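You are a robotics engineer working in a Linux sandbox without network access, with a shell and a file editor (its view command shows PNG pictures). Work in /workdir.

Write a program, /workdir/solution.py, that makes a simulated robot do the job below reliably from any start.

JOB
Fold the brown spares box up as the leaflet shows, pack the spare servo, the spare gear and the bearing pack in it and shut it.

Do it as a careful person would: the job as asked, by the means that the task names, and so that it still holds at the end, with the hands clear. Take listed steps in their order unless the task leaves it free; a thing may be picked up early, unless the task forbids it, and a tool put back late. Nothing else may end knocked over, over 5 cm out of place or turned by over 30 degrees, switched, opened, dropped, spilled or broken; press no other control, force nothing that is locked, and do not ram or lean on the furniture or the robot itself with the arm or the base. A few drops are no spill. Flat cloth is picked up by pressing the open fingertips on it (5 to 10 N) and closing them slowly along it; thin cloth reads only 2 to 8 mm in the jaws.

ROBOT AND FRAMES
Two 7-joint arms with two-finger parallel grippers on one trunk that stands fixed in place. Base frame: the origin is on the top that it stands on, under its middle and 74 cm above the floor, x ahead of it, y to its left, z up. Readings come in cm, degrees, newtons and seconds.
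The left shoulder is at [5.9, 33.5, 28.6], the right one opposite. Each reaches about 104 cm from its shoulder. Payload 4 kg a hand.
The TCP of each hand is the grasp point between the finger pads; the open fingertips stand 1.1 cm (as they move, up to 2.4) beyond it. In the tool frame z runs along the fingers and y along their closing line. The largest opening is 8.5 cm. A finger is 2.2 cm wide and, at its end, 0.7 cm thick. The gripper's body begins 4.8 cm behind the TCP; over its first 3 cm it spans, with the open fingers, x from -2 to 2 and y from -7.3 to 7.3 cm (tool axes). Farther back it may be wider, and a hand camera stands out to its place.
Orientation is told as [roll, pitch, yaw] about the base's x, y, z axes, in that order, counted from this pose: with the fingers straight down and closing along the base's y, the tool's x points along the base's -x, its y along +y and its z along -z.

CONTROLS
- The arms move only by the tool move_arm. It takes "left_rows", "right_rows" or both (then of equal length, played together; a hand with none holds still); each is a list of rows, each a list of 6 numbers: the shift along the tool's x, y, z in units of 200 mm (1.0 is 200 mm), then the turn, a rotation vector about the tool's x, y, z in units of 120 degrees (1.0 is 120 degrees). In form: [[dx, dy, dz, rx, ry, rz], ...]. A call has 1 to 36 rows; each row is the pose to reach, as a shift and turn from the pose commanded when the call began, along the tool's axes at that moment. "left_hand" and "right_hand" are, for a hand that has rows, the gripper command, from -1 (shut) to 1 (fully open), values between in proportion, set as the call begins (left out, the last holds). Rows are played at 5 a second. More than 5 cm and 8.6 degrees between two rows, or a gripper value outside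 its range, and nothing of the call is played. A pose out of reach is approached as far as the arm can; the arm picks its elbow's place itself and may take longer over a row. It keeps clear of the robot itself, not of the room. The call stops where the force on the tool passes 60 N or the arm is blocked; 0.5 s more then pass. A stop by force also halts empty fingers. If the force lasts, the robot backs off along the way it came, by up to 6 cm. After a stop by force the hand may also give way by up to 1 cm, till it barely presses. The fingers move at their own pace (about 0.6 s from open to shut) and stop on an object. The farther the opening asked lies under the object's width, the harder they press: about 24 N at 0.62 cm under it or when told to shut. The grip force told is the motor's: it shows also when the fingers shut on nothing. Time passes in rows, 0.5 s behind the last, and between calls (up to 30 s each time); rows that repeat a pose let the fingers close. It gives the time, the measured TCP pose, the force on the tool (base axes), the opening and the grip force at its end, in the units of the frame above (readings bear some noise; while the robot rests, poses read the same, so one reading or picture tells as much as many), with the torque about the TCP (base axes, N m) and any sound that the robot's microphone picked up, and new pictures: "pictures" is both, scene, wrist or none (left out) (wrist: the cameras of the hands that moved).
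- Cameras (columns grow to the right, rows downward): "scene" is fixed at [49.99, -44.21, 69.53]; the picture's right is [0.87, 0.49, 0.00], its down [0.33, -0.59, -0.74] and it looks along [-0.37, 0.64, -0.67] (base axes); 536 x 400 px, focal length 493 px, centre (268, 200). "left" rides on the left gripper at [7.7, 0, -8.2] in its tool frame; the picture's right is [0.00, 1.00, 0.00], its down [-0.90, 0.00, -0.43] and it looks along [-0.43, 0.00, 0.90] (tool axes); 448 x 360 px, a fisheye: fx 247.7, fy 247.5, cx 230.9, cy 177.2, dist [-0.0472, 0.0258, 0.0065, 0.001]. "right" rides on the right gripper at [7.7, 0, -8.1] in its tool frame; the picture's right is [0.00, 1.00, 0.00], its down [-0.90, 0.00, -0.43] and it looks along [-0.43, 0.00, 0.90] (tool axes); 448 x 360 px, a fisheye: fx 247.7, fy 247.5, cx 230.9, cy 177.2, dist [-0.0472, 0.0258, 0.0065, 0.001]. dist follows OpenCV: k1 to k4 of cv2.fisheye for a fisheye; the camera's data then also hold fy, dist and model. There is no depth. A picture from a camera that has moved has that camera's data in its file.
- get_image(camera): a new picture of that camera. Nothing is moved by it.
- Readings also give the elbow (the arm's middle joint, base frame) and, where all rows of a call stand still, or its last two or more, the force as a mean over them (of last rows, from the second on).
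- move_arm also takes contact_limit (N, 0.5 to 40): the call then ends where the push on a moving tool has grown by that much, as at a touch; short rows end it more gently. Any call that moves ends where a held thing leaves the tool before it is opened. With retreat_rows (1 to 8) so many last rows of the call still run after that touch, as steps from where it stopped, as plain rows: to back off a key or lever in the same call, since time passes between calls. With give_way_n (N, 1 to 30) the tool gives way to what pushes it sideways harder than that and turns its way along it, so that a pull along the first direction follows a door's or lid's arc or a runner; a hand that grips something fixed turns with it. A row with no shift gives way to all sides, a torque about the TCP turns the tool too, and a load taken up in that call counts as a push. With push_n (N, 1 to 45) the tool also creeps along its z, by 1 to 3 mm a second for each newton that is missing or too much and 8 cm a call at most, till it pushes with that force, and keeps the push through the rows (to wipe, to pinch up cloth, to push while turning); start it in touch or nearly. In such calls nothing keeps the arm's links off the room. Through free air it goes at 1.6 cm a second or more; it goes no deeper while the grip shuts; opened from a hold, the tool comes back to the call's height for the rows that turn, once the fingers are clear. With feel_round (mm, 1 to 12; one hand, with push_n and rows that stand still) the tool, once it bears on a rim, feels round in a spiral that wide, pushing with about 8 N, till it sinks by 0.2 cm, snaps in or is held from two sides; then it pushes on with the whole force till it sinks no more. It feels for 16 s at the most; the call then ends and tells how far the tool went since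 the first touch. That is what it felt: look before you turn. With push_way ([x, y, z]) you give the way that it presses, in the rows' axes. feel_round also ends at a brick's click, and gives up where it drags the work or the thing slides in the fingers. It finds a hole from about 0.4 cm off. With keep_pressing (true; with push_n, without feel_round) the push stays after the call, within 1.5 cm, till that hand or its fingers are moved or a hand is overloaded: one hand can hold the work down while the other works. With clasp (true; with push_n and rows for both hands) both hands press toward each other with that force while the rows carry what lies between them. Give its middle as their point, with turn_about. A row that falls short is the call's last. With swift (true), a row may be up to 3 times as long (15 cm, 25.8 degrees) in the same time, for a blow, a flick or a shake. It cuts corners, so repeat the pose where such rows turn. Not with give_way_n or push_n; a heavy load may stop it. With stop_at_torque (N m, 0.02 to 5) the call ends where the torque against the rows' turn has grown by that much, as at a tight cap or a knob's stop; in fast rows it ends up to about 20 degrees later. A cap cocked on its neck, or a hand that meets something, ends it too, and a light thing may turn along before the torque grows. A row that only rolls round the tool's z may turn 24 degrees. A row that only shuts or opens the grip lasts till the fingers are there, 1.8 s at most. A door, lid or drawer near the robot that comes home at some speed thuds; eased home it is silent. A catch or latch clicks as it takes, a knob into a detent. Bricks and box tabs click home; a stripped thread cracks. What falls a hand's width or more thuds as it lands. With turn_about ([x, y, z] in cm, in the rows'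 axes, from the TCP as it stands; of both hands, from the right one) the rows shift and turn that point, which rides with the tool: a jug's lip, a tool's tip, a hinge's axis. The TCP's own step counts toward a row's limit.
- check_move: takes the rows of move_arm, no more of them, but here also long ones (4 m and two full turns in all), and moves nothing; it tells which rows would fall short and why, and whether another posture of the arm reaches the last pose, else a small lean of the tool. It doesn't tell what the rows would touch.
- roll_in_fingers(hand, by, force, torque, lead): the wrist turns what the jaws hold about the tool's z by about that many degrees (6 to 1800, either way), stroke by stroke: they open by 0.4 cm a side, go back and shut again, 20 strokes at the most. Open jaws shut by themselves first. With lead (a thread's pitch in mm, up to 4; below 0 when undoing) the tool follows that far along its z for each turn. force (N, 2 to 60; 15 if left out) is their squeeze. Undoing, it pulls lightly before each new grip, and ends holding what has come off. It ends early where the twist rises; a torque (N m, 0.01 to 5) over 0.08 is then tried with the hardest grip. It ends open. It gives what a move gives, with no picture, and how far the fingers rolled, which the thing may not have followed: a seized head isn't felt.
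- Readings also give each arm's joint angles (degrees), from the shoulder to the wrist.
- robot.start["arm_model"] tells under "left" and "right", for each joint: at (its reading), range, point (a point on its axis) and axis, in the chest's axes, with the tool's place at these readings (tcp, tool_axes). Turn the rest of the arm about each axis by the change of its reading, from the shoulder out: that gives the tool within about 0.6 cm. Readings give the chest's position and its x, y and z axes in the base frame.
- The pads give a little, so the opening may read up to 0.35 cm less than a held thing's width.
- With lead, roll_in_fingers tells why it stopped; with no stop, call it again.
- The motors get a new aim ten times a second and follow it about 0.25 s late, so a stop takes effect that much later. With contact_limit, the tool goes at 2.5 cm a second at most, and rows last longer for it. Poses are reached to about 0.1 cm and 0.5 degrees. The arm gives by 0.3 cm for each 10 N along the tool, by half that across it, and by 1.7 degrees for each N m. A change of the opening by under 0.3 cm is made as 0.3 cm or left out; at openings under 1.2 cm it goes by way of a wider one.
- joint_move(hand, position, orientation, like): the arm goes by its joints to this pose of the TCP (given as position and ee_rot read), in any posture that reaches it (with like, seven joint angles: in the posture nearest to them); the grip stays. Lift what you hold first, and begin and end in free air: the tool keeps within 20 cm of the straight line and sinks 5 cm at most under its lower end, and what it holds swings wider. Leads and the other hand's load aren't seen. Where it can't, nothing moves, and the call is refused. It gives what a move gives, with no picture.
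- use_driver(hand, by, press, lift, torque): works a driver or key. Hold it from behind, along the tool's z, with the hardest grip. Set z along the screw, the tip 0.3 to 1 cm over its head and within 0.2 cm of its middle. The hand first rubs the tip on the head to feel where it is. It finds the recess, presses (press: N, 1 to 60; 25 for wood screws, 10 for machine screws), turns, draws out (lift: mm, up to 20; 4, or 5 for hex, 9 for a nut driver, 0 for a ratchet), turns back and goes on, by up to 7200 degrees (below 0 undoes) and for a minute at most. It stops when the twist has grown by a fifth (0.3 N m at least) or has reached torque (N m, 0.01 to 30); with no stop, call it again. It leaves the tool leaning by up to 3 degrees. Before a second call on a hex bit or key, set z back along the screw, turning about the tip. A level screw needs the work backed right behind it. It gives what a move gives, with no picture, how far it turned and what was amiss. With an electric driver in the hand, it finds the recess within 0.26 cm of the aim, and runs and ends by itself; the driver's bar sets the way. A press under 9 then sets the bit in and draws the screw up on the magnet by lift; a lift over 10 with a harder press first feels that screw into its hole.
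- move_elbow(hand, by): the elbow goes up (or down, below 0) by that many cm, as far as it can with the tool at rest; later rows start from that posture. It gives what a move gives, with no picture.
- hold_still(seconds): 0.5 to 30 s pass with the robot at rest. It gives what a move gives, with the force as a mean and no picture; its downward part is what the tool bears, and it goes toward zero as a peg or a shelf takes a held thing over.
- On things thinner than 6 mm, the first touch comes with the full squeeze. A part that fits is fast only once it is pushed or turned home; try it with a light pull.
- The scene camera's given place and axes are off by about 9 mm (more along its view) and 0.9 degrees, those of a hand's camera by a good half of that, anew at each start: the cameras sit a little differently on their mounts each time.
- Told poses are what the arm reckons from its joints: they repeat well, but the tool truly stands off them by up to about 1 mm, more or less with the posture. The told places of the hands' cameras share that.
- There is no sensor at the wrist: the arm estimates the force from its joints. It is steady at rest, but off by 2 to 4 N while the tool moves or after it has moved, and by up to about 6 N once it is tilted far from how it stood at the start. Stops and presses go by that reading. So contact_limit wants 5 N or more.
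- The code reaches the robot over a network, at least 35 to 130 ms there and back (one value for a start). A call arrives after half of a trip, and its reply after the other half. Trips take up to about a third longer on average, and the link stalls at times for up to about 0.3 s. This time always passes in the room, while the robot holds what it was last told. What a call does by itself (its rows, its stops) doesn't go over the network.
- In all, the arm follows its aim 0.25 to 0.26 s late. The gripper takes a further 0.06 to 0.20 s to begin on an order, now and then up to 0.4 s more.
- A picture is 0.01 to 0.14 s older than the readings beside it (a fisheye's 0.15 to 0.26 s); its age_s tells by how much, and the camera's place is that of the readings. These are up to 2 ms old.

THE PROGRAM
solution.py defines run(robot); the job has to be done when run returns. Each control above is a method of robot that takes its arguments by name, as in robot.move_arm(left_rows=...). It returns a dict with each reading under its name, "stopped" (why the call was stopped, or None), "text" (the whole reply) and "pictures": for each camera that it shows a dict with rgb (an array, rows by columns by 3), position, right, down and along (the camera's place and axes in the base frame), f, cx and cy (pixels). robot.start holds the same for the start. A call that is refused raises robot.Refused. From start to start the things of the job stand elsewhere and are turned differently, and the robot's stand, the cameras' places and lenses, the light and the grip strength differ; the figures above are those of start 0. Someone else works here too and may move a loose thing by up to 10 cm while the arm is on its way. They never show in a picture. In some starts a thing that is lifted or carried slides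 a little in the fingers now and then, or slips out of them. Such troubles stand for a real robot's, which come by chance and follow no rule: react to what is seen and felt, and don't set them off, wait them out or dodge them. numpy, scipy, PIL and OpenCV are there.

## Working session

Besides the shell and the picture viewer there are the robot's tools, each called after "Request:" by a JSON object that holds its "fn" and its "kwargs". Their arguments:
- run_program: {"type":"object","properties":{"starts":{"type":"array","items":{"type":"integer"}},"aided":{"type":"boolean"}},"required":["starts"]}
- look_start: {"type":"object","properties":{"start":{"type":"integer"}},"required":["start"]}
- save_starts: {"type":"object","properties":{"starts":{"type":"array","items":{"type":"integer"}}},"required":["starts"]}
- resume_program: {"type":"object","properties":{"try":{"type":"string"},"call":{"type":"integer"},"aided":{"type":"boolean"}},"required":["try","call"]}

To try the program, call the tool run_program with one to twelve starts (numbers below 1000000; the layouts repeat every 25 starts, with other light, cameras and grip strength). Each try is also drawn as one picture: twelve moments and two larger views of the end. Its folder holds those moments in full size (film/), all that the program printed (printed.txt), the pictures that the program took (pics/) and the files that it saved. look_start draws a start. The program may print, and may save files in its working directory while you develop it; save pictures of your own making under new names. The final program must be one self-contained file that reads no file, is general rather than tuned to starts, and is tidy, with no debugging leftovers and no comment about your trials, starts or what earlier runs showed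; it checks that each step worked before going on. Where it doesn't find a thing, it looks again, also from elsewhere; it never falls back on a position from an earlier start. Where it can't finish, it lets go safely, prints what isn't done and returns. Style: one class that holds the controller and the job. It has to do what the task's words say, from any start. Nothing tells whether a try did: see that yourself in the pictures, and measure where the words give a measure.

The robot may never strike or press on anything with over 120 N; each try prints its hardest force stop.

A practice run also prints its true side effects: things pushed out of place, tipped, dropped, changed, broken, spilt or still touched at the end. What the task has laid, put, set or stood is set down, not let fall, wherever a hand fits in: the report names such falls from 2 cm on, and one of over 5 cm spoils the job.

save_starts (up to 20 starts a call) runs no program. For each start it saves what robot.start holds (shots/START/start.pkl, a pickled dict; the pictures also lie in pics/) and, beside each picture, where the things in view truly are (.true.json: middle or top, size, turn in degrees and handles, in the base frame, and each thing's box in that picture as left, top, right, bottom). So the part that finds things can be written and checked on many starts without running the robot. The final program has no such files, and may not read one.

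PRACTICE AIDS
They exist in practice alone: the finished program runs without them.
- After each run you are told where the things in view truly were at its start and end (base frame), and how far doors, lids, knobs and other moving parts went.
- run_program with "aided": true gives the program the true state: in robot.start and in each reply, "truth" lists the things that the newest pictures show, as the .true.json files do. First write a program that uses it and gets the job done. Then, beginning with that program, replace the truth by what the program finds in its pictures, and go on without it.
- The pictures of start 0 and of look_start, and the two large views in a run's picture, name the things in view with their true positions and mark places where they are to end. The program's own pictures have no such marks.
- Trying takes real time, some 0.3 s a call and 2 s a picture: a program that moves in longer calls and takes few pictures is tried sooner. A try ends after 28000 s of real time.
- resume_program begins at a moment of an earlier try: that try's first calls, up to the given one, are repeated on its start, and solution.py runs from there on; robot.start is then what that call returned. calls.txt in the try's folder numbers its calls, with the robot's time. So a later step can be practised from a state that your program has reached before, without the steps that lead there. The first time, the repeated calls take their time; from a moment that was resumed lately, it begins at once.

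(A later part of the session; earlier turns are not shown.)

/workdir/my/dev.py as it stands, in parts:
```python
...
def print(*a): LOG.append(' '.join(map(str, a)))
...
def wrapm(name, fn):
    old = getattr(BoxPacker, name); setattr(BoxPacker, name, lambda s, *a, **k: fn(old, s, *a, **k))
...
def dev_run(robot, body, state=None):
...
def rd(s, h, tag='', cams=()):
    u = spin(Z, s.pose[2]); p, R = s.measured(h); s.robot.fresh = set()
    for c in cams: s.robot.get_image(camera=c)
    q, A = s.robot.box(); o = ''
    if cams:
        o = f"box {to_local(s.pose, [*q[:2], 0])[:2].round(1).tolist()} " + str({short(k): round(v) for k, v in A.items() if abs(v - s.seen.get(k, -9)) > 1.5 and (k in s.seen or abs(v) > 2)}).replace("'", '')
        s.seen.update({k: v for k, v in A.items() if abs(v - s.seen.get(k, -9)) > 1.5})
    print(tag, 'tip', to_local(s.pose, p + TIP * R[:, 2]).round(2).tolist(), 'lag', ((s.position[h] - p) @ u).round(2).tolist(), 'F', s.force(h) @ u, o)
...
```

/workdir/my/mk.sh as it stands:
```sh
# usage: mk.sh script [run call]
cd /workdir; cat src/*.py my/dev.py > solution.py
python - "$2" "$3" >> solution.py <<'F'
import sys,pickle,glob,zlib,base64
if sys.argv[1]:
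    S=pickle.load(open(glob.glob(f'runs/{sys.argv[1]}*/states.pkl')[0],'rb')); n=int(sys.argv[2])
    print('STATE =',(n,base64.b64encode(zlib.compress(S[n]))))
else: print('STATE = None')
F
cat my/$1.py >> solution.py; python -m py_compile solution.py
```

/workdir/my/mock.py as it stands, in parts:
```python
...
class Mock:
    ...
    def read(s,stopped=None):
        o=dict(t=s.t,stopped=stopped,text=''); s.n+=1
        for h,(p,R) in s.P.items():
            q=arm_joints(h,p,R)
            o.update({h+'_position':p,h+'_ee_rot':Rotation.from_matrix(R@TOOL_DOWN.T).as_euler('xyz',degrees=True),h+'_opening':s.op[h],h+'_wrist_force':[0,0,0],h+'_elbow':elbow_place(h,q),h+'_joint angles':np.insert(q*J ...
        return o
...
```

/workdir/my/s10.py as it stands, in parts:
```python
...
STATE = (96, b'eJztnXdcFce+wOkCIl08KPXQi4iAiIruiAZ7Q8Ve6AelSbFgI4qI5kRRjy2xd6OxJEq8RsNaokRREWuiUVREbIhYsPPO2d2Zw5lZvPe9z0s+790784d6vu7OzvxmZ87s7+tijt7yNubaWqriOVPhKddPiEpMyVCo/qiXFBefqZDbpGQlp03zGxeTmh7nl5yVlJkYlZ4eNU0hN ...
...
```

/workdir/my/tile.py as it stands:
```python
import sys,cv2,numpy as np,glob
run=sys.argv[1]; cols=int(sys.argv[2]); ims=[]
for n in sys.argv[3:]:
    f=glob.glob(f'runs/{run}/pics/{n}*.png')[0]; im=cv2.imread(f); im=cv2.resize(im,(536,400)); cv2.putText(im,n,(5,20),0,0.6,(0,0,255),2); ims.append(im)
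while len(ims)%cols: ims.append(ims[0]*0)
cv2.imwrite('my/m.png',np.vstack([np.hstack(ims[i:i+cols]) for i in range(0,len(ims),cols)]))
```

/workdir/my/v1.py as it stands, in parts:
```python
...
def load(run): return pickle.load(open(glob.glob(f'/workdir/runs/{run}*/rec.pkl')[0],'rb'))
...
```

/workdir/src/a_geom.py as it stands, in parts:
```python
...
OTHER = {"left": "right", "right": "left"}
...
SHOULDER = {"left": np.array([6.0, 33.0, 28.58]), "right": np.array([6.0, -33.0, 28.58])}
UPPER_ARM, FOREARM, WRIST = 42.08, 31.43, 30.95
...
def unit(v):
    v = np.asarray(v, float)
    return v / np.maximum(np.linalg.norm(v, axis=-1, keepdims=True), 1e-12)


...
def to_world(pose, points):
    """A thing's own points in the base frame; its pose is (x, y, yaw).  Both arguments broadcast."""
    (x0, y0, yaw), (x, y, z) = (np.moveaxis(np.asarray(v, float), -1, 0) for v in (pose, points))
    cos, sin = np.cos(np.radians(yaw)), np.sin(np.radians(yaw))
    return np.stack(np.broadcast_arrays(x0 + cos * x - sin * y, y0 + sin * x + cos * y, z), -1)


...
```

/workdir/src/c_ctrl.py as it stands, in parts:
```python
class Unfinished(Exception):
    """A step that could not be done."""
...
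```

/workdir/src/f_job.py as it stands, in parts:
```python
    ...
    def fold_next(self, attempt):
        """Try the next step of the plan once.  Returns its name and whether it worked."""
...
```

Request:
{"fn": "resume_program", "kwargs": {"try": "085_start8", "call": 326, "aided": true}}

```text
start 8: the program ran to its end; ended at 667 s after 78 calls; force stops 0; side effects: none; picture: runs/086_start8/film.png
truly, at the start (base frame, cm): brown spares box middle [25.0, 13.7, 0.2], turned 1.0 degrees; spare servo middle [29.3, -24.5, 1.0], turned -69.0 degrees; brown spares box inside top [25.0, 13.9, 0.3], turned 1.0 degrees; spare gear middle [24.6, -12.7, 1.0], turned 172.0 degrees; bearing pack middle [21.1, 67.6, 1.1], turned -98.0 degrees; brown spares box right front ear middle [37.3, 3.8, 0.2], turned to -0.0 degrees (shut 90.0, open 0.0); brown spares box right side middle [37.0, 14.0, 0.2], turned to 0.0 degrees (shut 90.0, open 0.0); brown spares box front wall middle [25.2, 3.6, 0.2], turned to -0.0 degrees (shut 90.0, open 0.0); brown spares box wall top middle [25.3, 0.9, 0.2], turned to -0.0 degrees (shut 90.0, open 0.0); brown spares box inner wall middle [25.4, -1.8, 0.2], turned to 0.0 degrees (shut 90.0, open 0.0); brown spares box right back ear middle [36.8, 24.0, 0.2], turned to 0.0 degrees (shut 90.0, open 0.0); brown spares box back wall middle [24.7, 23.8, 0.2], turned to -0.0 degrees (shut 90.0, open 0.0); brown spares box left front ear middle [13.2, 3.2, 0.2], turned to -0.0 degrees (shut 90.0, open 0.0); brown spares box left side middle [12.9, 13.4, 0.2], turned to 0.0 degrees (shut 90.0, open 0.0); brown spares box right lid wing middle [35.5, 33.9, 0.2], turned to 0.0 degrees (shut 90.0, open 0.0); brown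 spares box left back ear middle [12.7, 23.4, 0.2], turned to 0.0 degrees (shut 90.0, open 0.0)
truly, at the end (base frame, cm): brown spares box middle [33.9, 3.9, 0.2], turned 0.0 degrees; spare servo middle [29.3, -24.5, 1.0], turned -69.0 degrees; brown spares box inside top [33.9, 4.1, 0.3], turned 0.0 degrees; spare gear middle [13.9, -17.9, 1.0], turned 171.0 degrees; bearing pack middle [21.1, 67.6, 1.1], turned -98.0 degrees; brown spares box wall top middle [34.0, -3.5, 5.0], turned to 88.4 degrees (shut 90.0, open 0.0); brown spares box right back ear middle [40.8, 11.1, 2.6], turned to 92.4 degrees (shut 90.0, open 0.0); brown spares box left back ear middle [26.8, 11.0, 2.6], turned to 94.0 degrees (shut 90.0, open 0.0); brown spares box back wall middle [33.8, 14.0, 0.2], turned to 0.0 degrees (shut 90.0, open 0.0); brown spares box front wall middle [34.0, -3.8, 2.6], turned to 89.4 degrees (shut 90.0, open 0.0); brown spares box inner wall middle [33.9, -3.1, 2.6], turned to 90.8 degrees (shut 90.0, open 0.0); brown spares box right front ear middle [40.7, -3.4, 2.6], turned to 89.6 degrees (shut 90.0, open 0.0); brown spares box right side middle [43.6, 4.0, 2.6], turned to 89.2 degrees (shut 90.0, open 0.0); brown spares box left side middle [24.2, 3.8, 2.6], turned to 89.2 degrees (shut 90.0, open 0.0); brown spares box lid middle [33.7, 23.5, 0.2], turned to -0.0 degrees (shut 90.0, open 0.0); brown spares box right lid wing middle [44.8, 23.9, 0.2], turned to 0.1 degrees (shut 90.0, open 0.0)
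truly, parts that move: brown spares box right front ear turns from 90 (shut) to 0 (open) degrees: -0 at the start, -17.6 to 162.1 on the way, 89.6 at the end; brown spares box right side turns from 90 (shut) to 0 (open) degrees: 0 at the start, 0 to 142.4 on the way, 89.2 at the end; brown spares box front wall turns from 90 (shut) to 0 (open) degrees: -0 at the start, -0.9 to 93.4 on the way, 89.4 at the end; brown spares box wall top turns from 90 (shut) to 0 (open) degrees: -0 at the start, -2.1 to 89.5 on the way, 88.4 at the end; brown spares box inner wall turns from 90 (shut) to 0 (open) degrees: 0 at the start, 0 to 129 on the way, 90.8 at the end; brown spares box right back ear turns from 90 (shut) to 0 (open) degrees: 0 at the start, -17.6 to 155.7 on the way, 92.4 at the end; brown spares box back wall turns from 90 (shut) to 0 (open) degrees: -0 at the start, -0 to 0.7 on the way, 0 at the end; brown spares box left front ear turns from 90 (shut) to 0 (open) degrees: -0 at the start, -4.4 to 157.5 on the way, 89.6 at the end
FINISHED
```

```bash
cd /workdir; cut -c1-200 runs/086_start8/log.txt
```

```text
== 326 wall top t=584
  by right x -0.0 -1.0 0.0 z -0.2 0.0 -1.0 hold 0.0 5.9 3.0 z -0.0 -0.6 -0.8
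  hold [-0.03, 0.02] [-3.5  8.3 45. ] 
p tip [0.03, -12.72, 7.51] lag [-0.02, -0.01, -0.01] F [ 0.3 -2.  -0.6] box [0.2, -0.0] {iw: 35, rbe: 92, lbe: 94, fw: 50, rs: 82, lfe: 94, ls: 74, rfe: 96}
p tip [-0.02, -10.95, 8.24] lag [0.02, 0.01, -0.02] F [-0.7 -2.1  1.1] box [0.2, -0.0] {iw: 36, fw: 61}
p tip [-0.08, -9.06, 8.52] lag [0.09, 0.03, -0.01] F [-0.5 -1.4 -0.7] box [0.2, -0.0] {iw: 41, fw: 72}
p tip [-0.09, -7.09, 8.32] lag [0.09, -0.02, 0.03] F [ 0.3 -1.7  0.4] box [0.2, -0.0] {iw: 48, wt: 3, fw: 83}
p tip [-0.05, -5.1, 6.92] lag [0.05, 0.08, 0.0] F [ 2.5 -2.9  2.9] box [0.2, -0.0] {iw: 65, wt: 5, fw: 92, lfe: 98, rfe: 100}
p tip [0.09, -3.26, 5.9] lag [-0.08, 0.24, -0.38] F [ 0.6 -7.1 10.9] box [0.2, -0.0] {iw: 76, wt: 10, fw: 93, lfe: 104, ls: 78, rfe: 117}
p tip [0.07, -3.12, 5.47] lag [-0.06, 0.28, -1.05] F [-1.4 -8.7 23.4] box [0.2, -0.0] {iw: 78, wt: 13, ls: 79, rfe: 114}
p tip [0.09, -3.13, 5.21] lag [-0.09, 0.09, -1.79] F [-4.6 -9.6 39.4] box [0.2, -0.0] {iw: 80, wt: 15, ls: 81, rfe: 112}
p tip [0.08, -3.19, 5.01] lag [-0.07, -0.43, -2.29] F [-5.8 -2.3 47.4] box [0.2, -0.0] {iw: 83, rs: 84}
p tip [0.08, -3.34, 4.8] lag [-0.06, -1.14, -2.48] F [-6.5  6.  48.9] box [0.2, -0.0] {iw: 91, fw: 92, rs: 86, lfe: 102, ls: 84, rfe: 109}
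p tip [-0.01, -4.49, 2.39] lag [0.02, -0.69, -0.17] F [ 0.3 10.   0.6] box [0.2, -0.0] {iw: 129, rs: 87, lfe: 90, ls: 87, rfe: 90}
p tip [-0.02, -5.02, 2.26] lag [0.04, -0.85, -0.04] F [ 0.9 11.5 -0.1] box [0.2, -0.2] {wt: 32}
    67 heard: click, click
  look 78 [33.9  3.9  0. ] err [0.04, -0.11, 0.28]  {'fw': (92, 89)}
('wall top', True)
FINISHED
t=666 calls=78 real=56
```

```bash
cd /workdir; cat > my/v11.py <<'E'
import pickle,sys,glob
sh=lambda n:''.join(x[0] for x in n.split())
for pre in sys.argv[1:]:
  for d in sorted(glob.glob(f'runs/{pre}*')):
    R=pickle.load(open(d+'/rec.pkl','rb')); o=''; last={}
    for r in R:
        A=r['truth'][1]; last.update(A)
        if r['step']:
            o+=f" {sh(r['step'])}({last.get('right side',-1):.0f},{last.get('left side',-1):.0f})"
            if r['step']=='front wall': o+=f" ears {last.get('right front ear',-1):.0f},{last.get('left front ear',-1):.0f}"; break
    print(d[5:],o)
E
python my/v11.py 081 085
```

```text
081_start10  ls(0,0) ls(0,82) rs(82,82) lbe(82,78) lfe(82,78) rbe(76,78) rfe(77,78) iw(77,78) fw(77,78) ears 92,96
081_start16  ls(0,80) rs(83,80) rfe(78,80) lfe(78,74) lbe(78,75) rbe(77,80) iw(77,80) fw(77,80) ears 94,94
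081_start3  rs(84,0) ls(84,83) rfe(81,83) rbe(82,83) lbe(85,78) lfe(85,80) iw(84,83) fw(84,83) ears 98,96
081_start5  ls(0,83) rs(84,83) lbe(84,78) lfe(84,81) rfe(81,84) rbe(76,84) iw(76,84) fw(76,84) ears 93,94
081_start6  ls(0,71)
081_start7  rs(84,0) ls(84,83) rfe(80,83) rbe(79,83) lfe(84,80) lbe(84,80) iw(84,80) fw(84,84) ears 97,99
085_start11  ls(0,82) rs(82,82) lfe(82,78) rfe(75,78) rbe(77,78) lbe(77,76) iw(77,76) fw(77,76) ears 91,94
085_start12  rs(84,0) ls(84,82) rbe(80,82) rfe(81,82) lfe(81,80) lbe(81,75) iw(81,75) fw(81,75) ears 94,94
085_start13  rs(84,0) ls(84,84) rfe(78,84) rbe(78,83) lbe(78,78) lfe(85,80) iw(85,80) fw(85,80) ears 96,94
085_start6  ls(0,84) rs(83,84) rfe(79,84) lfe(79,78) lbe(79,79) rbe(78,79) iw(78,79) fw(78,79) ears 91,94
085_start8  rs(85,0) ls(85,81) rfe(80,81) rbe(82,81) lfe(82,74) lbe(82,74) iw(82,74) fw(82,74) ears 96,94
085_start9  rs(84,0) ls(84,81) rfe(80,81) rbe(81,81) lfe(81,78) lbe(81,79) iw(81,79) fw(81,79) ears 94,94
```

```bash
cd /workdir; sed -n '/^def box_edges/,/^def sightings/p' src/b_vision.py | head -230; grep -n "^def " src/b_vision.py; cat my/v10.py
```

```text
4:def chroma(rgb):
10:def colour_gains(pictures):
21:def make_view(camera, picture, gains, mount, robot_balls):
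51:def camera_frame(view):
56:def lens_stretch(dist, angle):
60:def project(view, points):
72:def unproject(view, pixels, height):
86:def sample(image, pixels):
92:def inside(polygon, points):
99:def find_table(views):
114:def over_table(view, table):
119:def search(views, evidence, points, weights, allowed, yaws):
146:def find_walls(views, table):
162:def find_leaflet(views, table, walls):
177:def outline_points(spacing):
197:def rim_creases():
209:def folded(pose, angles, panels, points):
215:def box_rim(angles):
220:def search_box(views, table, angles, near=None):
233:def silhouette(view, pose, angles):
253:def match_edges(view, pose, angles, reach):
277:def fit_box(views, pose, angles, free, reaches=(1.5, 0.8, 0.4, 0.3), tune=False):
310:def merit(fit):
314:def is_sound(fit):
319:def locate_box(views, table, angles, near=None):
325:def in_sight(view, pose, angles, points):
337:def likeness(views, pose, angles):
356:def read_creases(views, pose, guess, names):
366:def read_box(views, guesses, names, near, table=None):
382:def item_corners(name):
392:def sightings(views, name, table):
exec(open('/workdir/my/v1.py').read().split("if __name__")[0])
n=0
for run in sys.argv[1:]:
  for r in load(run):
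    if not r['step']: continue
    V=views(r); pose,A=r['prior']; step=r['step']; names=list(ENOUGH[step]); T=r['truth'][1]; n+=1
    f=read_box(V,[{**A,**c[step]} for c in (OUTCOME,SETBACK) if step in c]+[A],names,pose)
    e={sh(k):(round(f.angles[k]),round(T[k])) for k in names if k in T and abs(f.angles[k]-T[k])>5}
    if e: print(run,r['n'],step,e,is_sound(f))
print(n)
```

```bash
cd /workdir; sed -n 175,419p src/b_vision.py; cat my/v1.py | head -30
```

```text
def outline_points(spacing):
    """Points round every panel of the flat blank: name -> (points, outward directions)."""
    found = {}
    for name, (_, _, _, outline) in PANELS.items():
        corners = np.array([[x, y, 0.0] for x, y in outline])
        sense = np.sign(cv2.contourArea(corners[:, :2].astype(np.float32), oriented=True))
        points, outward = [], []
        for a, b in zip(corners, np.roll(corners, -1, 0)):
            length = np.linalg.norm(b - a)
            for t in np.linspace(0.5, length - 0.5, int(length / spacing) + 1) / length if length > 1.5 else ():
                points.append(a + t * (b - a)), outward.append(sense * np.cross(unit(b - a), Z))
        found[name] = (np.array(points), np.array(outward))
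    return found


RIM = outline_points(0.8)
RIM_PANEL = np.concatenate([[n] * len(points) for n, (points, _) in enumerate(RIM.values())])
RIM_POINT, RIM_OUTWARD = (np.concatenate(part) for part in zip(*RIM.values()))


def rim_creases():
    """For each point of the rim, the number of the panel whose crease it lies on, or -1 on a cut edge."""
    found = np.full(len(RIM_POINT), -1)
    for n, (_, crease, outward, outline) in list(enumerate(PANELS.values()))[1:]:
        along = (RIM_POINT[:, :2] > np.min(outline, 0) - 0.1) & (RIM_POINT[:, :2] < np.max(outline, 0) + 0.1)
        found[along.all(1) & (np.abs((RIM_POINT - [*crease, 0.0]) @ outward) < 0.2)] = n
    return found


RIM_CREASE = rim_creases()


def folded(pose, angles, panels, points):
    """Points of the flat blank, each on the panel of that number, in the base frame."""
    rotations, shifts = (np.array(part) for part in zip(*fold(angles).values()))
    return to_world(pose, np.einsum("nij,...nj->...ni", rotations[panels], points) + shifts[panels])


def box_rim(angles):
    """Points round all the panels, in the box frame."""
    return folded((0, 0, 0), angles, RIM_PANEL[::3], RIM_POINT[::3])


def search_box(views, table, angles, near=None):
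    """The box's likeliest poses, anywhere on the table or within some way of a pose."""
    within, beyond = (folded((0, 0, 0), angles, RIM_PANEL, RIM_POINT + step * RIM_OUTWARD)[::2] for step in (-0.7, 1.5))
    beyond = beyond[(beyond[:, 2] < 1.0) & (cdist(beyond[:, :2], within[:, :2]).min(1) > 2.0)]
    beyond = beyond[(np.abs(beyond[:, 0]) > 10.0) | (np.abs(beyond[:, 1]) > 8.0)]
    evidence = [(view.colours["card"] & over_table(view, table)) - 1.5 * view.colours["table"] for view in views]
    allowed, yaws = inside(table, GROUND) > 2, np.arange(-180.0, 180.0, 4.0)
    if near is not None:
        allowed &= np.linalg.norm(GROUND[..., :2] - near[:2], axis=-1) < 16
        yaws = near[2] + np.arange(-45.0, 46.0, 3.0)
    return search(views, evidence, np.concatenate([within, beyond]), [1.0] * len(within) + [-1.0] * len(beyond), allowed, yaws)


def silhouette(view, pose, angles):
    """The box's edges that this view shows against the background: panels, flat points, pixels, normals."""
    faces = np.array([0.0, CARD])[:, None, None] * Z
    edge, within, ahead = (project(view, folded(pose, angles, RIM_PANEL, RIM_POINT + step + faces))
                           for step in (0.0, -0.3 * RIM_OUTWARD, 0.1 * np.cross(Z, RIM_OUTWARD)))
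    normals = unit((ahead - edge)[0, :, ::-1] * [1, -1])
    normals *= np.sign(((edge - within)[0] * normals).sum(-1))[:, None]
    upper = ((edge[1] - edge[0]) * normals).sum(-1) > 0
    pixels = np.where(upper[:, None], edge[1], edge[0])
    mask = np.zeros(view.size[::-1], np.uint8)
    for n, (_, _, _, outline) in enumerate(PANELS.values()):
        corners = np.array([[x, y, CARD / 2] for x, y in outline])
        loop = np.linspace(corners, np.roll(corners, -1, 0), 6, axis=1).reshape(-1, 3)
        loop = project(view, folded(pose, angles, np.full(len(loop), n), loop))
        cv2.fillPoly(mask, [np.round(np.clip(loop, -2e3, 2e3) * 8).astype(np.int32)], 1, shift=3)
    covered = sample(mask, pixels + np.array([2.0, 3.5, 5.0])[:, None, None] * normals).max(0) > 0.5
    keep = ~covered & (pixels > 4).all(-1) & (pixels < view.size - 5).all(-1)
    return RIM_PANEL[keep], (RIM_POINT + upper[:, None] * CARD * Z)[keep], pixels[keep], normals[keep]


def match_edges(view, pose, angles, reach):
    """Look along each silhouette normal, within reach cm, for the step from card to table.

    Returns the edges for which one was found, with the pixels found, and how many edges are
    at odds with the picture: they have the table on both sides or nowhere near.
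    """
    panels, points, pixels, normals = silhouette(view, pose, angles)
    scale = view.focal[0] / np.linalg.norm(folded(pose, angles, panels, points) - view.position, axis=-1)
    span = np.maximum(reach * scale, 2.0)
    steps = np.arange(-np.ceil(span.max(initial=2.0)) - 4, np.ceil(span.max(initial=2.0)) + 4.1, 0.5)
    line = pixels[:, None] + steps[:, None] * normals[:, None]
    redness, card, table = (sample(image, line) for image in (view.redness, view.colours["card"], view.colours["table"]))
    slope = np.roll(redness, 2, 1) - np.roll(redness, -2, 1)
    valid = (np.roll(card, 6, 1) > 0.5) & (np.roll(table, -6, 1) > 0.5) & (np.abs(steps) <= span[:, None])
    valid &= (slope >= np.roll(slope, 1, 1)) & (slope >= np.roll(slope, -1, 1)) & (slope > 6)
    at = np.argmin(np.where(valid, np.abs(steps), 1e3), axis=1)
    found, rows = valid.any(1), np.arange(len(at))
    before, peak, after = (slope[rows, (at + k) % len(steps)] for k in (-1, 0, 1))
    offset = steps[at] + 0.25 * (before - after) / np.minimum(before - 2 * peak + after, -1e-6)
    middle = len(steps) // 2
    missing = ~found & (table[:, middle - 8:middle - 3].min(1) > 0.5)
    return (panels[found], points[found], (pixels + offset[:, None] * normals)[found], normals[found]), panels[missing]


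def fit_box(views, pose, angles, free, reaches=(1.5, 0.8, 0.4, 0.3), tune=False):
    """Fit the box's pose and its free creases (name -> how far each may be off) to the views' edges.

    With tune, the errors of the cameras' mounts are fitted too, and left in the views.
    """
    cameras = sorted({view.camera for view in views}) if tune else []
    start = np.concatenate([pose, [angles.get(name, 0.0) for name in free], np.zeros(6 * len(cameras))])
    leeway = np.concatenate([[5.0, 5.0, 15.0], list(free.values()), *(MOUNT_ERROR[camera] for camera in cameras)])

    def unpack(values):
        for view in views if tune else ():
            view.mount = values[3 + len(free):].reshape(-1, 6)[cameras.index(view.camera)]
        return values[:3], {**angles, **dict(zip(free, values[3:]))}

    def errors(values):
        state = unpack(values)
        edges = [((project(view, folded(*state, panels, points)) - pixels) * normals).sum(-1)
                 for view, ((panels, points, pixels, normals), _) in zip(views, matches)]
        return np.concatenate([*edges, 2.0 * (values - start) / leeway])

    values = start
    for reach in reaches:
        matches = [match_edges(view, *unpack(values), reach) for view in views]
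        result = least_squares(errors, values, loss="soft_l1", f_scale=max(0.7, 3.0 * reach), x_scale=leeway, max_nfev=8)
        values = result.x
    pose, angles = unpack(values)
    doubt = 2.0 * np.sqrt(np.diag(np.linalg.inv(result.jac.T @ result.jac)))
    found = np.bincount(np.concatenate([edges[0] for edges, _ in matches]), minlength=len(PANELS))
    missing = np.bincount(np.concatenate([panels for _, panels in matches]), minlength=len(PANELS))
    return SimpleNamespace(pose=pose, angles=angles, found=dict(zip(PANELS, found)), missing=dict(zip(PANELS, missing)),
                           doubt=dict(zip(["x", "y", "yaw", *free], doubt)), error=np.median(np.abs(result.fun)))


def merit(fit):
    return sum(fit.found.values()) - 2 * sum(fit.missing.values())


def is_sound(fit):
    found, missing = sum(fit.found.values()), sum(fit.missing.values())
    return found > 60 and missing < 0.15 * found and max(fit.doubt["x"], fit.doubt["y"]) < 0.3


def locate_box(views, table, angles, near=None):
    """Search for the box, and fit the likeliest of its poses."""
    fits = (fit_box(views, pose, angles, {}, reaches=(1.5, 0.8)) for pose in search_box(views, table, angles, near)[:3])
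    return fit_box(views, max(fits, key=merit).pose, angles, {})


def in_sight(view, pose, angles, points):
    """Whether no panel stands between the camera and each point."""
    eye, local = to_local(pose, view.position), to_local(pose, points)
    clear = np.ones(len(points), bool)
    for name, (rot, shift) in fold(angles).items():
        a, b = ((place - shift) @ rot - CARD / 2 * Z for place in (local, eye))
        hit = (a + (b - a) * (a[:, 2] / (a[:, 2] - b[2]))[:, None])[:, :2]
        within = (hit > np.min(PANELS[name][3], 0)) & (hit < np.max(PANELS[name][3], 0))
        clear &= ~(within.all(1) & (a[:, 2] * np.sign(b[2]) < -0.1))
    return clear


def likeness(views, pose, angles):
    """How well a state of the box fits: its cut edges and folds show as lines, and its panels not as table."""
    marked = np.array([angles.get(name, 0.0) > 30 for name in PANELS] + [True])[RIM_CREASE]
    edge, ahead, within, above = (folded(pose, angles, RIM_PANEL, RIM_POINT + CARD / 2 * Z + step)
                                  for step in (0.0, 0.1 * np.cross(Z, RIM_OUTWARD), -0.6 * RIM_OUTWARD, Z))
    score = 0.0
    for view in views:
        pixels = project(view, edge)
        normals = unit((project(view, ahead) - pixels)[:, ::-1] * [1, -1])
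        span = 0.5 + CARD * view.focal[0] / np.linalg.norm(edge - view.position, axis=-1)
        line = pixels + np.linspace(-1, 1, 9)[:, None, None] * span[:, None] * normals
        seen = marked & (sample(~view.hidden, line).min(0) > 0.9) & in_sight(view, pose, angles, edge)
        contrast = np.minimum(np.ptp(sample(view.shade, line), axis=0) / 0.2, 1.0)
        # The edge of a panel that is seen edge-on shares its line with the crease.
        facing = np.where(RIM_CREASE < 0, np.abs(dot(above - edge, unit(edge - view.position))), 1.0)
        score += 2.0 * (seen * np.minimum(contrast - 0.6, 1.5 * facing) - sample(view.colours["table"], project(view, within))).sum()
    return score


def read_creases(views, pose, guess, names):
    """Turn the named creases one by one to where they fit best; unseen ones stay as guessed."""
    angles, trials = dict(guess), np.arange(-6.0, 125.0, 2.0)
    for name in names + names[:-1]:
        scores = np.array([likeness(views, pose, {**angles, name: a}) for a in trials])
        scores -= 0.25 * np.minimum(np.abs(trials - guess.get(name, 0.0)), 30.0)
        angles[name] = float(trials[np.argmax(np.convolve(scores - scores.min(), [1, 2, 3, 2, 1], "same"))])
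    return angles


def read_box(views, guesses, names, near, table=None):
    """The box's likeliest state, from guesses at its creases; with the table given, its pose is searched for."""
    fits = []
    for guess in guesses:
        pose = near if table is None else locate_box(views, table, guess, near).pose
        for _ in range(4):
            fit = fit_box(views, pose, guess, {})
            if np.abs(fit.pose - pose) @ [1.0, 1.0, 0.2] < 0.6:
                break
            pose = fit.pose
        if names:
            fit = fit_box(views, fit.pose, read_creases(views, fit.pose, guess, names), dict.fromkeys(names, 3.0))
        fits.append(fit)
    return max(fits, key=lambda fit: likeness(views, fit.pose, fit.angles) + 8.0 * (fit is fits[0]))


def item_corners(name):
    """The corners of the coloured part of an item."""
    length, width, heights = ITEMS[name].patch
    if name == "spare gear":
        ring = heading(np.arange(0.0, 360.0, 15.0)) * length / 2
    else:
        ring = np.array([[x * length / 2, y * width / 2, 0.0] for x in (-1, 1) for y in (-1, 1)])
    return np.concatenate([ring + z * Z for z in heights])


def sightings(views, name, table):
    """The poses in which the views show an item, each with how good it is in cm."""
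    directions, corners = heading(np.arange(0.0, 360.0, 15.0))[:, :2], item_corners(name)
    length, width, heights = ITEMS[name].patch
    for view in views:
        mask = cv2.morphologyEx(view.colours[name].astype(np.uint8), cv2.MORPH_CLOSE, np.ones((3, 3), np.uint8))
        for contour in cv2.findContours(mask, cv2.RETR_EXTERNAL, cv2.CHAIN_APPROX_NONE)[0]:
            pixels = contour[:, 0].astype(float)
            top = unproject(view, pixels, heights[-1])
            area = cv2.contourArea(cv2.convexHull(top[:, :2].astype(np.float32))) / (length * width)
            cut = pixels.min() < 1 or (pixels > view.size - 2).any() or sample(view.hidden, pixels).mean() > 0.2
            grazing = np.linalg.norm(top.mean(0) - view.position) > 2.6 * (view.position[2] - 1.0)
            if cut or grazing or not 0.4 < area < 3.0 or inside(table, top.mean(0)) < 0:
                continue
            blob = (cv2.drawContours(np.zeros_like(mask), [contour], 0, 1, -1) > 0) & view.colours[name]
            if view.vivid[name][blob].mean() < 0.35:
                continue
            extent = (pixels @ directions.T).max(0)
            scale = view.focal[0] / np.linalg.norm(top.mean(0) - view.position)

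            def errors(values):
                return np.append((project(view, to_world(values[:3], corners)) @ directions.T).max(0) + values[3] - extent, values[3])

            result = min((least_squares(errors, [*top.mean(0)[:2], yaw, 0.0], x_scale=[1, 1, 20, 1], max_nfev=15)
                          for yaw in (0, 60, 120)), key=lambda r: r.cost)
            misfit = np.sqrt(np.mean(result.fun ** 2))
            if misfit < 0.7 + 0.12 * scale:
                yield result.x[:3], (misfit + (1.5 if view.camera == "scene" else 0.8)) / scale
import sys,glob,pickle; sys.path.insert(0,'/workdir')
exec(''.join(open(f).read() for f in sorted(glob.glob('/workdir/src/*.py'))))
np.set_printoptions(suppress=True, linewidth=200, precision=1)
sh=lambda n:''.join(x[0] for x in n.split())
def load(run): return pickle.load(open(glob.glob(f'/workdir/runs/{run}*/rec.pkl')[0],'rb'))
def views(r): return [make_view(c,{**q,'rgb':cv2.imdecode(q['rgb'],1)},r['gains'][c],r['mounts'][c],b) for c,q,b in r['shots']]
def draw(r,V,fits,f='/workdir/my/m.png',z=1):
    out=[]
    for v,(c,q,b) in zip(V,r['shots']):
        im=cv2.imdecode(q['rgb'],1)[...,::-1].copy(); im=cv2.resize(im,None,fx=z,fy=z)
        for (pose,ang),col in zip(fits,[(0,255,0),(0,0,255),(255,0,0)]):
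            for p in project(v,folded(pose,ang,RIM_PANEL,RIM_POINT)): 
                if np.abs(p).max()<2000: cv2.circle(im,tuple(int(x) for x in (p+.5)*z),1,col,-1)
        out.append(cv2.copyMakeBorder(im,0,int(400*z)-im.shape[0],0,0,0))
    cv2.imwrite(f,np.hstack(out))
if __name__=='__main__':
  for r in load(sys.argv[1]):
    if not r['outcome']: continue
    V=views(r); pose,A=r['prior']; O=r['outcome']; o=''
    for a in ({**A,**O},A):
        f=fit_box(V,pose,a,dict.fromkeys(O,12.))
        o+=f" | {merit(f)} "+' '.join(f"{sh(k)}={f.angles[k]:.0f}~{f.doubt[k]:.0f}+{f.found[k]}-{f.missing[k]}" for k in list(O)[:3])
    print(r['n'],[round(r['truth'][1].get(k,-99)) for k in list(O)[:3]],o)
    if str(r['n']) in sys.argv[2:]: draw(r,V,[(r['truth'][0],{**A,**r['truth'][1]})])
```

```bash
cd /workdir; cat > my/x9.py <<'E'
def _push(old, s, hand, *a, **k):
    rd(s, hand, 'before', ['scene']); print(s.reading[hand + '_joint angles'], s.reading[hand + '_elbow'], s.turn[hand].round(2).tolist())
    old(s, hand, *a, **k); print([l for l in s.reading['text'].split('\n') if not l.startswith(('left_', 'right_', 'chest'))])
    rd(s, hand, 'after', ['scene', 'left', 'right']); print(s.reading[hand + '_joint angles'], s.reading[hand + '_elbow'], s.reading[hand + '_torque'])
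    raise Unfinished('x')
wrapm('push', _push)
def body(b): print(b.fold_next(0))
def run(robot): dev_run(robot, body, STATE)
E
sh my/mk.sh x9 085_start11 496
```

```text
(no output)
```

Request:
{"fn": "resume_program", "kwargs": {"try": "085_start11", "call": 496, "aided": true}}

```text
start 11: the program ran to its end; ended at 898 s after 19 calls; force stops 0; side effects: spares box lid is still touched; picture: runs/087_start11/film.png
truly, at the start (base frame, cm): brown spares box middle [8.7, 15.9, 0.2], turned -171.0 degrees; spare servo middle [32.1, 42.4, 1.0], turned 49.0 degrees; brown spares box inside top [8.7, 15.7, 0.3], turned -171.0 degrees; spare gear middle [22.0, 40.2, 1.0], turned 1.0 degrees; bearing pack middle [13.0, -21.7, 1.1], turned 163.0 degrees; box leaflet middle [43.5, 1.6, 13.3], turned -103.0 degrees; brown spares box left lid wing middle [22.7, -2.1, 0.2], turned to 0.0 degrees (shut 90.0, open 0.0); brown spares box left back ear middle [22.1, 7.8, 0.2], turned to 0.0 degrees (shut 90.0, open 0.0); brown spares box left side middle [20.6, 17.7, 0.2], turned to 0.0 degrees (shut 90.0, open 0.0); brown spares box lid middle [11.7, -3.5, 0.2], turned to 0.0 degrees (shut 90.0, open 0.0); brown spares box lid flap middle [13.1, -12.5, 0.2], turned to 0.0 degrees (shut 90.0, open 0.0); brown spares box back wall middle [10.3, 5.9, 0.2], turned to -0.0 degrees (shut 90.0, open 0.0)
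truly, at the end (base frame, cm): brown spares box middle [30.4, 38.3, 0.2], turned -22.0 degrees; spare servo middle [53.9, 30.2, 1.0], turned 120.0 degrees; spare gear middle [53.9, -34.0, 1.0], turned -59.0 degrees; brown spares box lid middle [37.9, 56.5, 0.2], turned to 0.0 degrees (shut 90.0, open 0.0); brown spares box back wall middle [34.2, 47.6, 0.2], turned to -0.0 degrees (shut 90.0, open 0.0); brown spares box lid flap middle [41.4, 64.9, 0.2], turned to 0.2 degrees (shut 90.0, open 0.0); brown spares box right back ear middle [39.7, 42.5, 2.6], turned to 88.1 degrees (shut 90.0, open 0.0); brown spares box left back ear middle [26.7, 47.6, 2.6], turned to 93.3 degrees (shut 90.0, open 0.0); brown spares box left lid wing middle [27.8, 60.9, 0.2], turned to 0.3 degrees (shut 90.0, open 0.0); brown spares box right lid wing middle [48.2, 52.5, 0.2], turned to 0.3 degrees (shut 90.0, open 0.0); brown spares box left side middle [21.4, 42.0, 2.6], turned to 88.8 degrees (shut 90.0, open 0.0); brown spares box right side middle [39.4, 34.6, 2.6], turned to 88.8 degrees (shut 90.0, open 0.0); brown spares box wall top middle [27.6, 31.5, 5.0], turned to 83.2 degrees (shut 90.0, open 0.0); brown spares box front wall middle [27.5, 31.2, 2.6], turned to 89.4 degrees (shut 90.0, open 0.0)
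truly, parts that move: brown spares box left lid wing turns from 90 (shut) to 0 (open) degrees: 0 at the start, 0 to 0.3 on the way, 0.3 at the end; brown spares box left back ear turns from 90 (shut) to 0 (open) degrees: 0 at the start, -7.7 to 156.1 on the way, 93.3 at the end; brown spares box left side turns from 90 (shut) to 0 (open) degrees: 0 at the start, 0 to 138.3 on the way, 88.8 at the end; brown spares box lid turns from 90 (shut) to 0 (open) degrees: 0 at the start, -0.3 to 0.8 on the way, 0 at the end; brown spares box lid flap turns from 90 (shut) to 0 (open) degrees: 0 at the start, 0 to 0.2 on the way, 0.2 at the end; brown spares box back wall turns from 90 (shut) to 0 (open) degrees: -0 at the start, -0.3 to 0.3 on the way, -0 at the end; brown spares box left front ear turns from 90 (shut) to 0 (open) degrees: -0 at the start, -7.8 to 159.6 on the way, 89.7 at the end; brown spares box inner wall turns from 90 (shut) to 0 (open) degrees: 0 at the start, 0 to 124.7 on the way, 95.9 at the end
UNFINISHED Unfinished('x') 19 ['fold_next:1926', 'take_hold:1125']
```

```bash
cd /workdir; cut -c1-500 runs/087_start11/log.txt; ls runs/087_start11/pics | tail -8
```

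```text
== 496 lid flap t=874
  by left x 0.0 1.0 0.0 z 0.0 0.0 -1.0 hold -0.0 15.1 2.6 z 0.0 0.6 -0.8
before tip [-0.06, 16.62, 0.54] lag [0.0, 0.0, 0.0] F [0.8 1.1 2.9] box [-0.0, -0.1] {wt: 83, lbe: 93, fw: 89, rbe: 88, ls: 89, rs: 89}
[69.6, 80.8, -8.5, 23.5, 13.1, 41.1, 81.9] [21.0, 5.7, 35.4] [[-0.92, 0.32, 0.21], [0.38, 0.76, 0.53], [0.01, 0.57, -0.82]]
    16 STOP stopped in row 8 (right hand): the arm was blocked (hand on something outside); the commanded pose is now the measured one
['t: 897.9', "right joints allow a turn about the tool's z of: [270.0, -100.0]", 'stops so far: 1', 'stopped in row 8 (right hand): the arm was blocked (hand on something outside); the commanded pose is now the measured one']
after tip [-0.06, 17.59, 0.56] lag [0.0, 0.0, 0.0] F [0.1 0.  2.4] box [0.0, 0.9] {}
[69.6, 80.9, -8.2, 24.9, 13.5, 37.2, 81.2] [21.0, 5.7, 35.31] [-0.11, 0.12, -0.3]
UNFINISHED Unfinished('x') 19 ['fold_next:1926', 'take_hold:1125']
t=898 calls=19 real=14
560_scene.json
560_scene.png
562_scene.json
562_scene.png
563_left.json
563_left.png
564_right.json
564_right.png
```

```bash
cd /workdir; python my/tile.py 087_start11 3 562 563 564; python - <<'E'
import cv2
a=cv2.imread('/workdir/my/m.png'); import glob
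f=sorted(glob.glob('/workdir/runs/087_start11/film/*.png'))[-1]; print(f, cv2.imread(f).shape)
b=cv2.imread('/workdir/runs/087_start11/film.png'); print(b.shape)
h=b.shape[0]; c=b[int(h*0.55):]; c=cv2.resize(c,(a.shape[1],int(c.shape[0]*a.shape[1]/c.shape[1])))
import numpy as np; cv2.imwrite('/workdir/my/m.png',np.vstack([a,c]))
E
```

```text
/workdir/runs/087_start11/film/11_898s.png (400, 640, 3)
(1000, 1280, 3)
```

View /workdir/my/m.png

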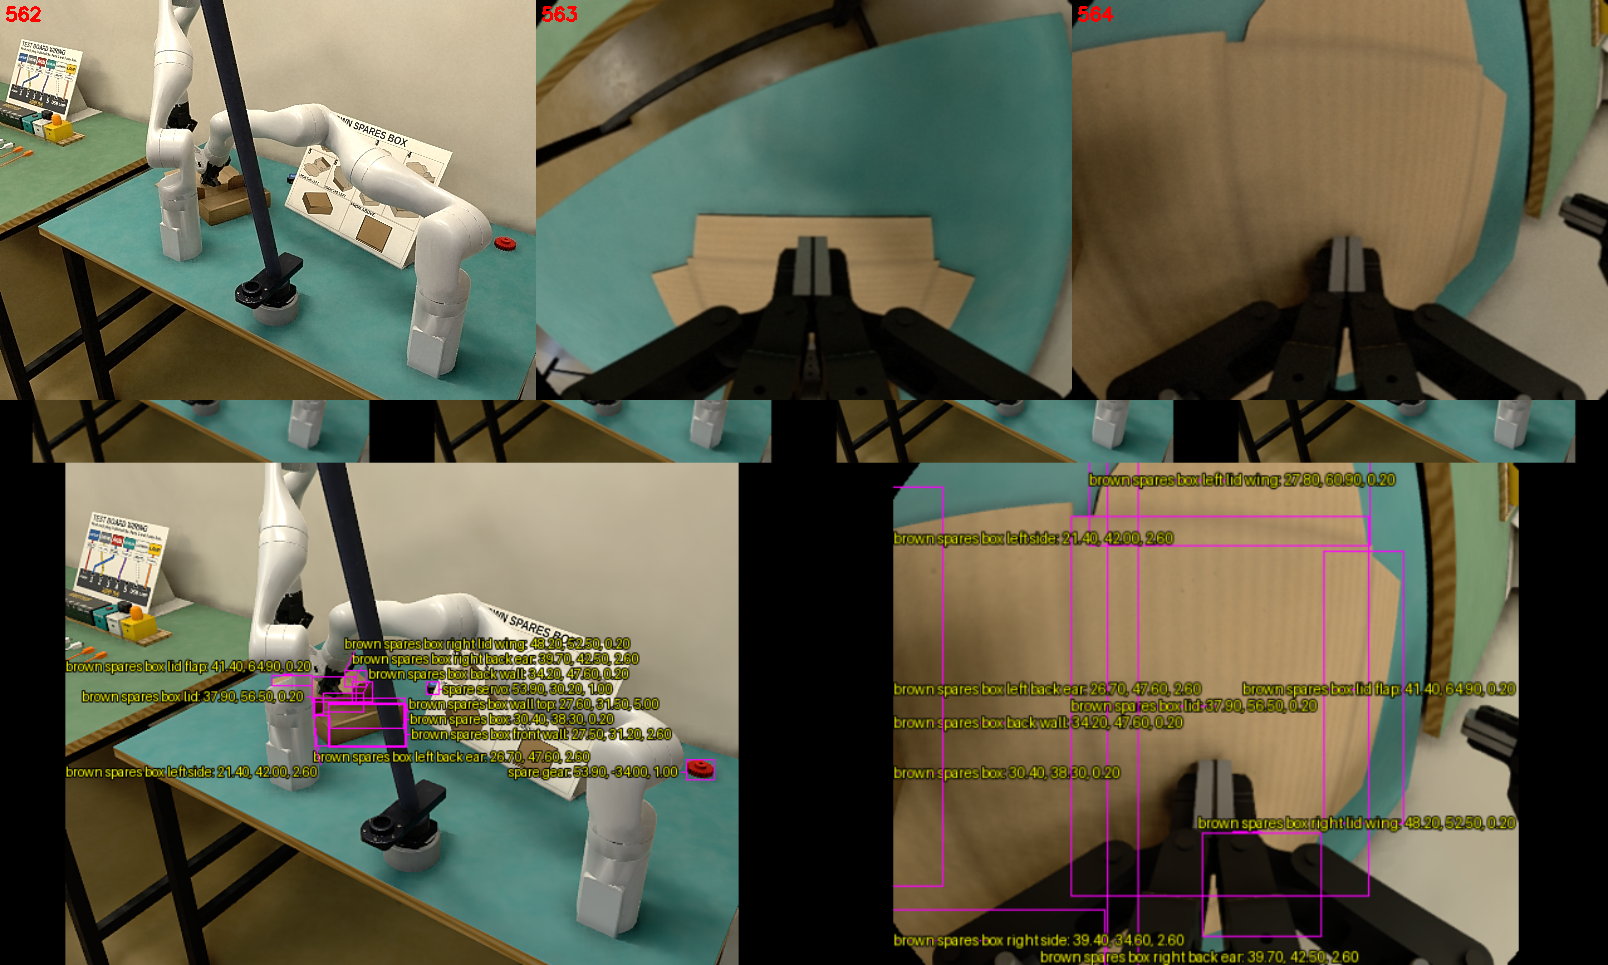

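```bash
cd /workdir; cat > my/v12.py <<'E'
exec(open('/workdir/my/v1.py').read().split("if __name__")[0])
import re
rows=[]
for pre in sys.argv[1:]:
  for d in sorted(glob.glob(f'runs/{pre}*')):
    L=open(d+'/log.txt').read().split('\n'); R=pickle.load(open(d+'/rec.pkl','rb'))
    for i,l in enumerate(L):
        if l.startswith('=='): head=l; n=int(l.split()[1])
        if l.startswith('  by'):
            w=l.split(); hand=OTHER[w[1]]; p=np.array(w[11:14],float); z=unit(np.array(w[15:18],float))
            h=next((x for x in L[i+1:i+5] if x.startswith('  hold')),None)
            r=next((r for r in R if r['n']>n and r['step']),None)
            if h is None or r is None: continue
            pose=r['prior'][0]; wr=to_world(pose,p-WRIST*z)-SHOULDER[hand]; span=np.linalg.norm(wr)
            bend=np.degrees(np.arccos(np.clip((span**2-UPPER_ARM**2-FOREARM**2)/(2*UPPER_ARM*FOREARM),-1,1)))
            v=[float(x) for x in re.findall(r'-?\d+\.?\d*',h)]
            rows.append((round(bend),round(np.degrees(np.arccos(-z[2]))),round(np.hypot(*v[:2]),2),round(np.hypot(*v[2:4])),round(v[4]),d[5:],' '.join(head.split()[2:-1])))
rows.sort()
for r in rows:
    if (r[0]<42 or r[2]>0.15 or r[3]>15) and r[6]!='lid': print(*r)
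print(len(rows), [r[:5] for r in rows if r[6]=='lid'])
E
python my/v12.py 081 085
```

```text
22 37 0.88 2 4 085_start11 lid flap
25 37 0.75 1 4 085_start11 lid flap
27 18 0.36 14 39 085_start11 right back ear
30 17 0.44 13 37 085_start11 left back ear
37 37 0.64 3 4 085_start11 lid flap
41 37 0.76 3 4 085_start11 lid flap
48 37 0.61 1 1 081_start16 right lid wing
50 18 0.58 16 37 085_start6 lid flap
53 17 0.49 14 38 085_start6 left lid wing
66 35 0.57 14 36 081_start16 left lid wing
69 18 0.49 14 39 085_start13 lid flap
70 37 0.5 17 38 081_start16 lid flap
71 17 0.46 15 38 081_start16 right side
83 18 0.19 14 39 081_start16 left front ear
84 18 0.19 13 38 085_start11 right front ear
84 18 0.25 14 38 081_start16 back wall
87 37 0.27 12 38 085_start11 right side
92 37 0.18 12 38 085_start6 right side
93 18 0.24 15 38 085_start8 lid flap
103 37 0.06 16 38 085_start12 right lid wing
157 [(84, 29, np.float64(1.29), 10, 33), (93, 29, np.float64(0.63), 13, 33), (107, 29, np.float64(0.46), 12, 32), (109, 29, np.float64(0.1), 7, 33), (114, 29, np.float64(0.11), 6, 37), (125, 33, np.float64(0.15), 10, 35), (132, 29, np.float64(0.17), 13, 32), (133, 39, np.float64(0.16), 8, 33), (133, 39, np.float64(0.17), 8, 32)]
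```

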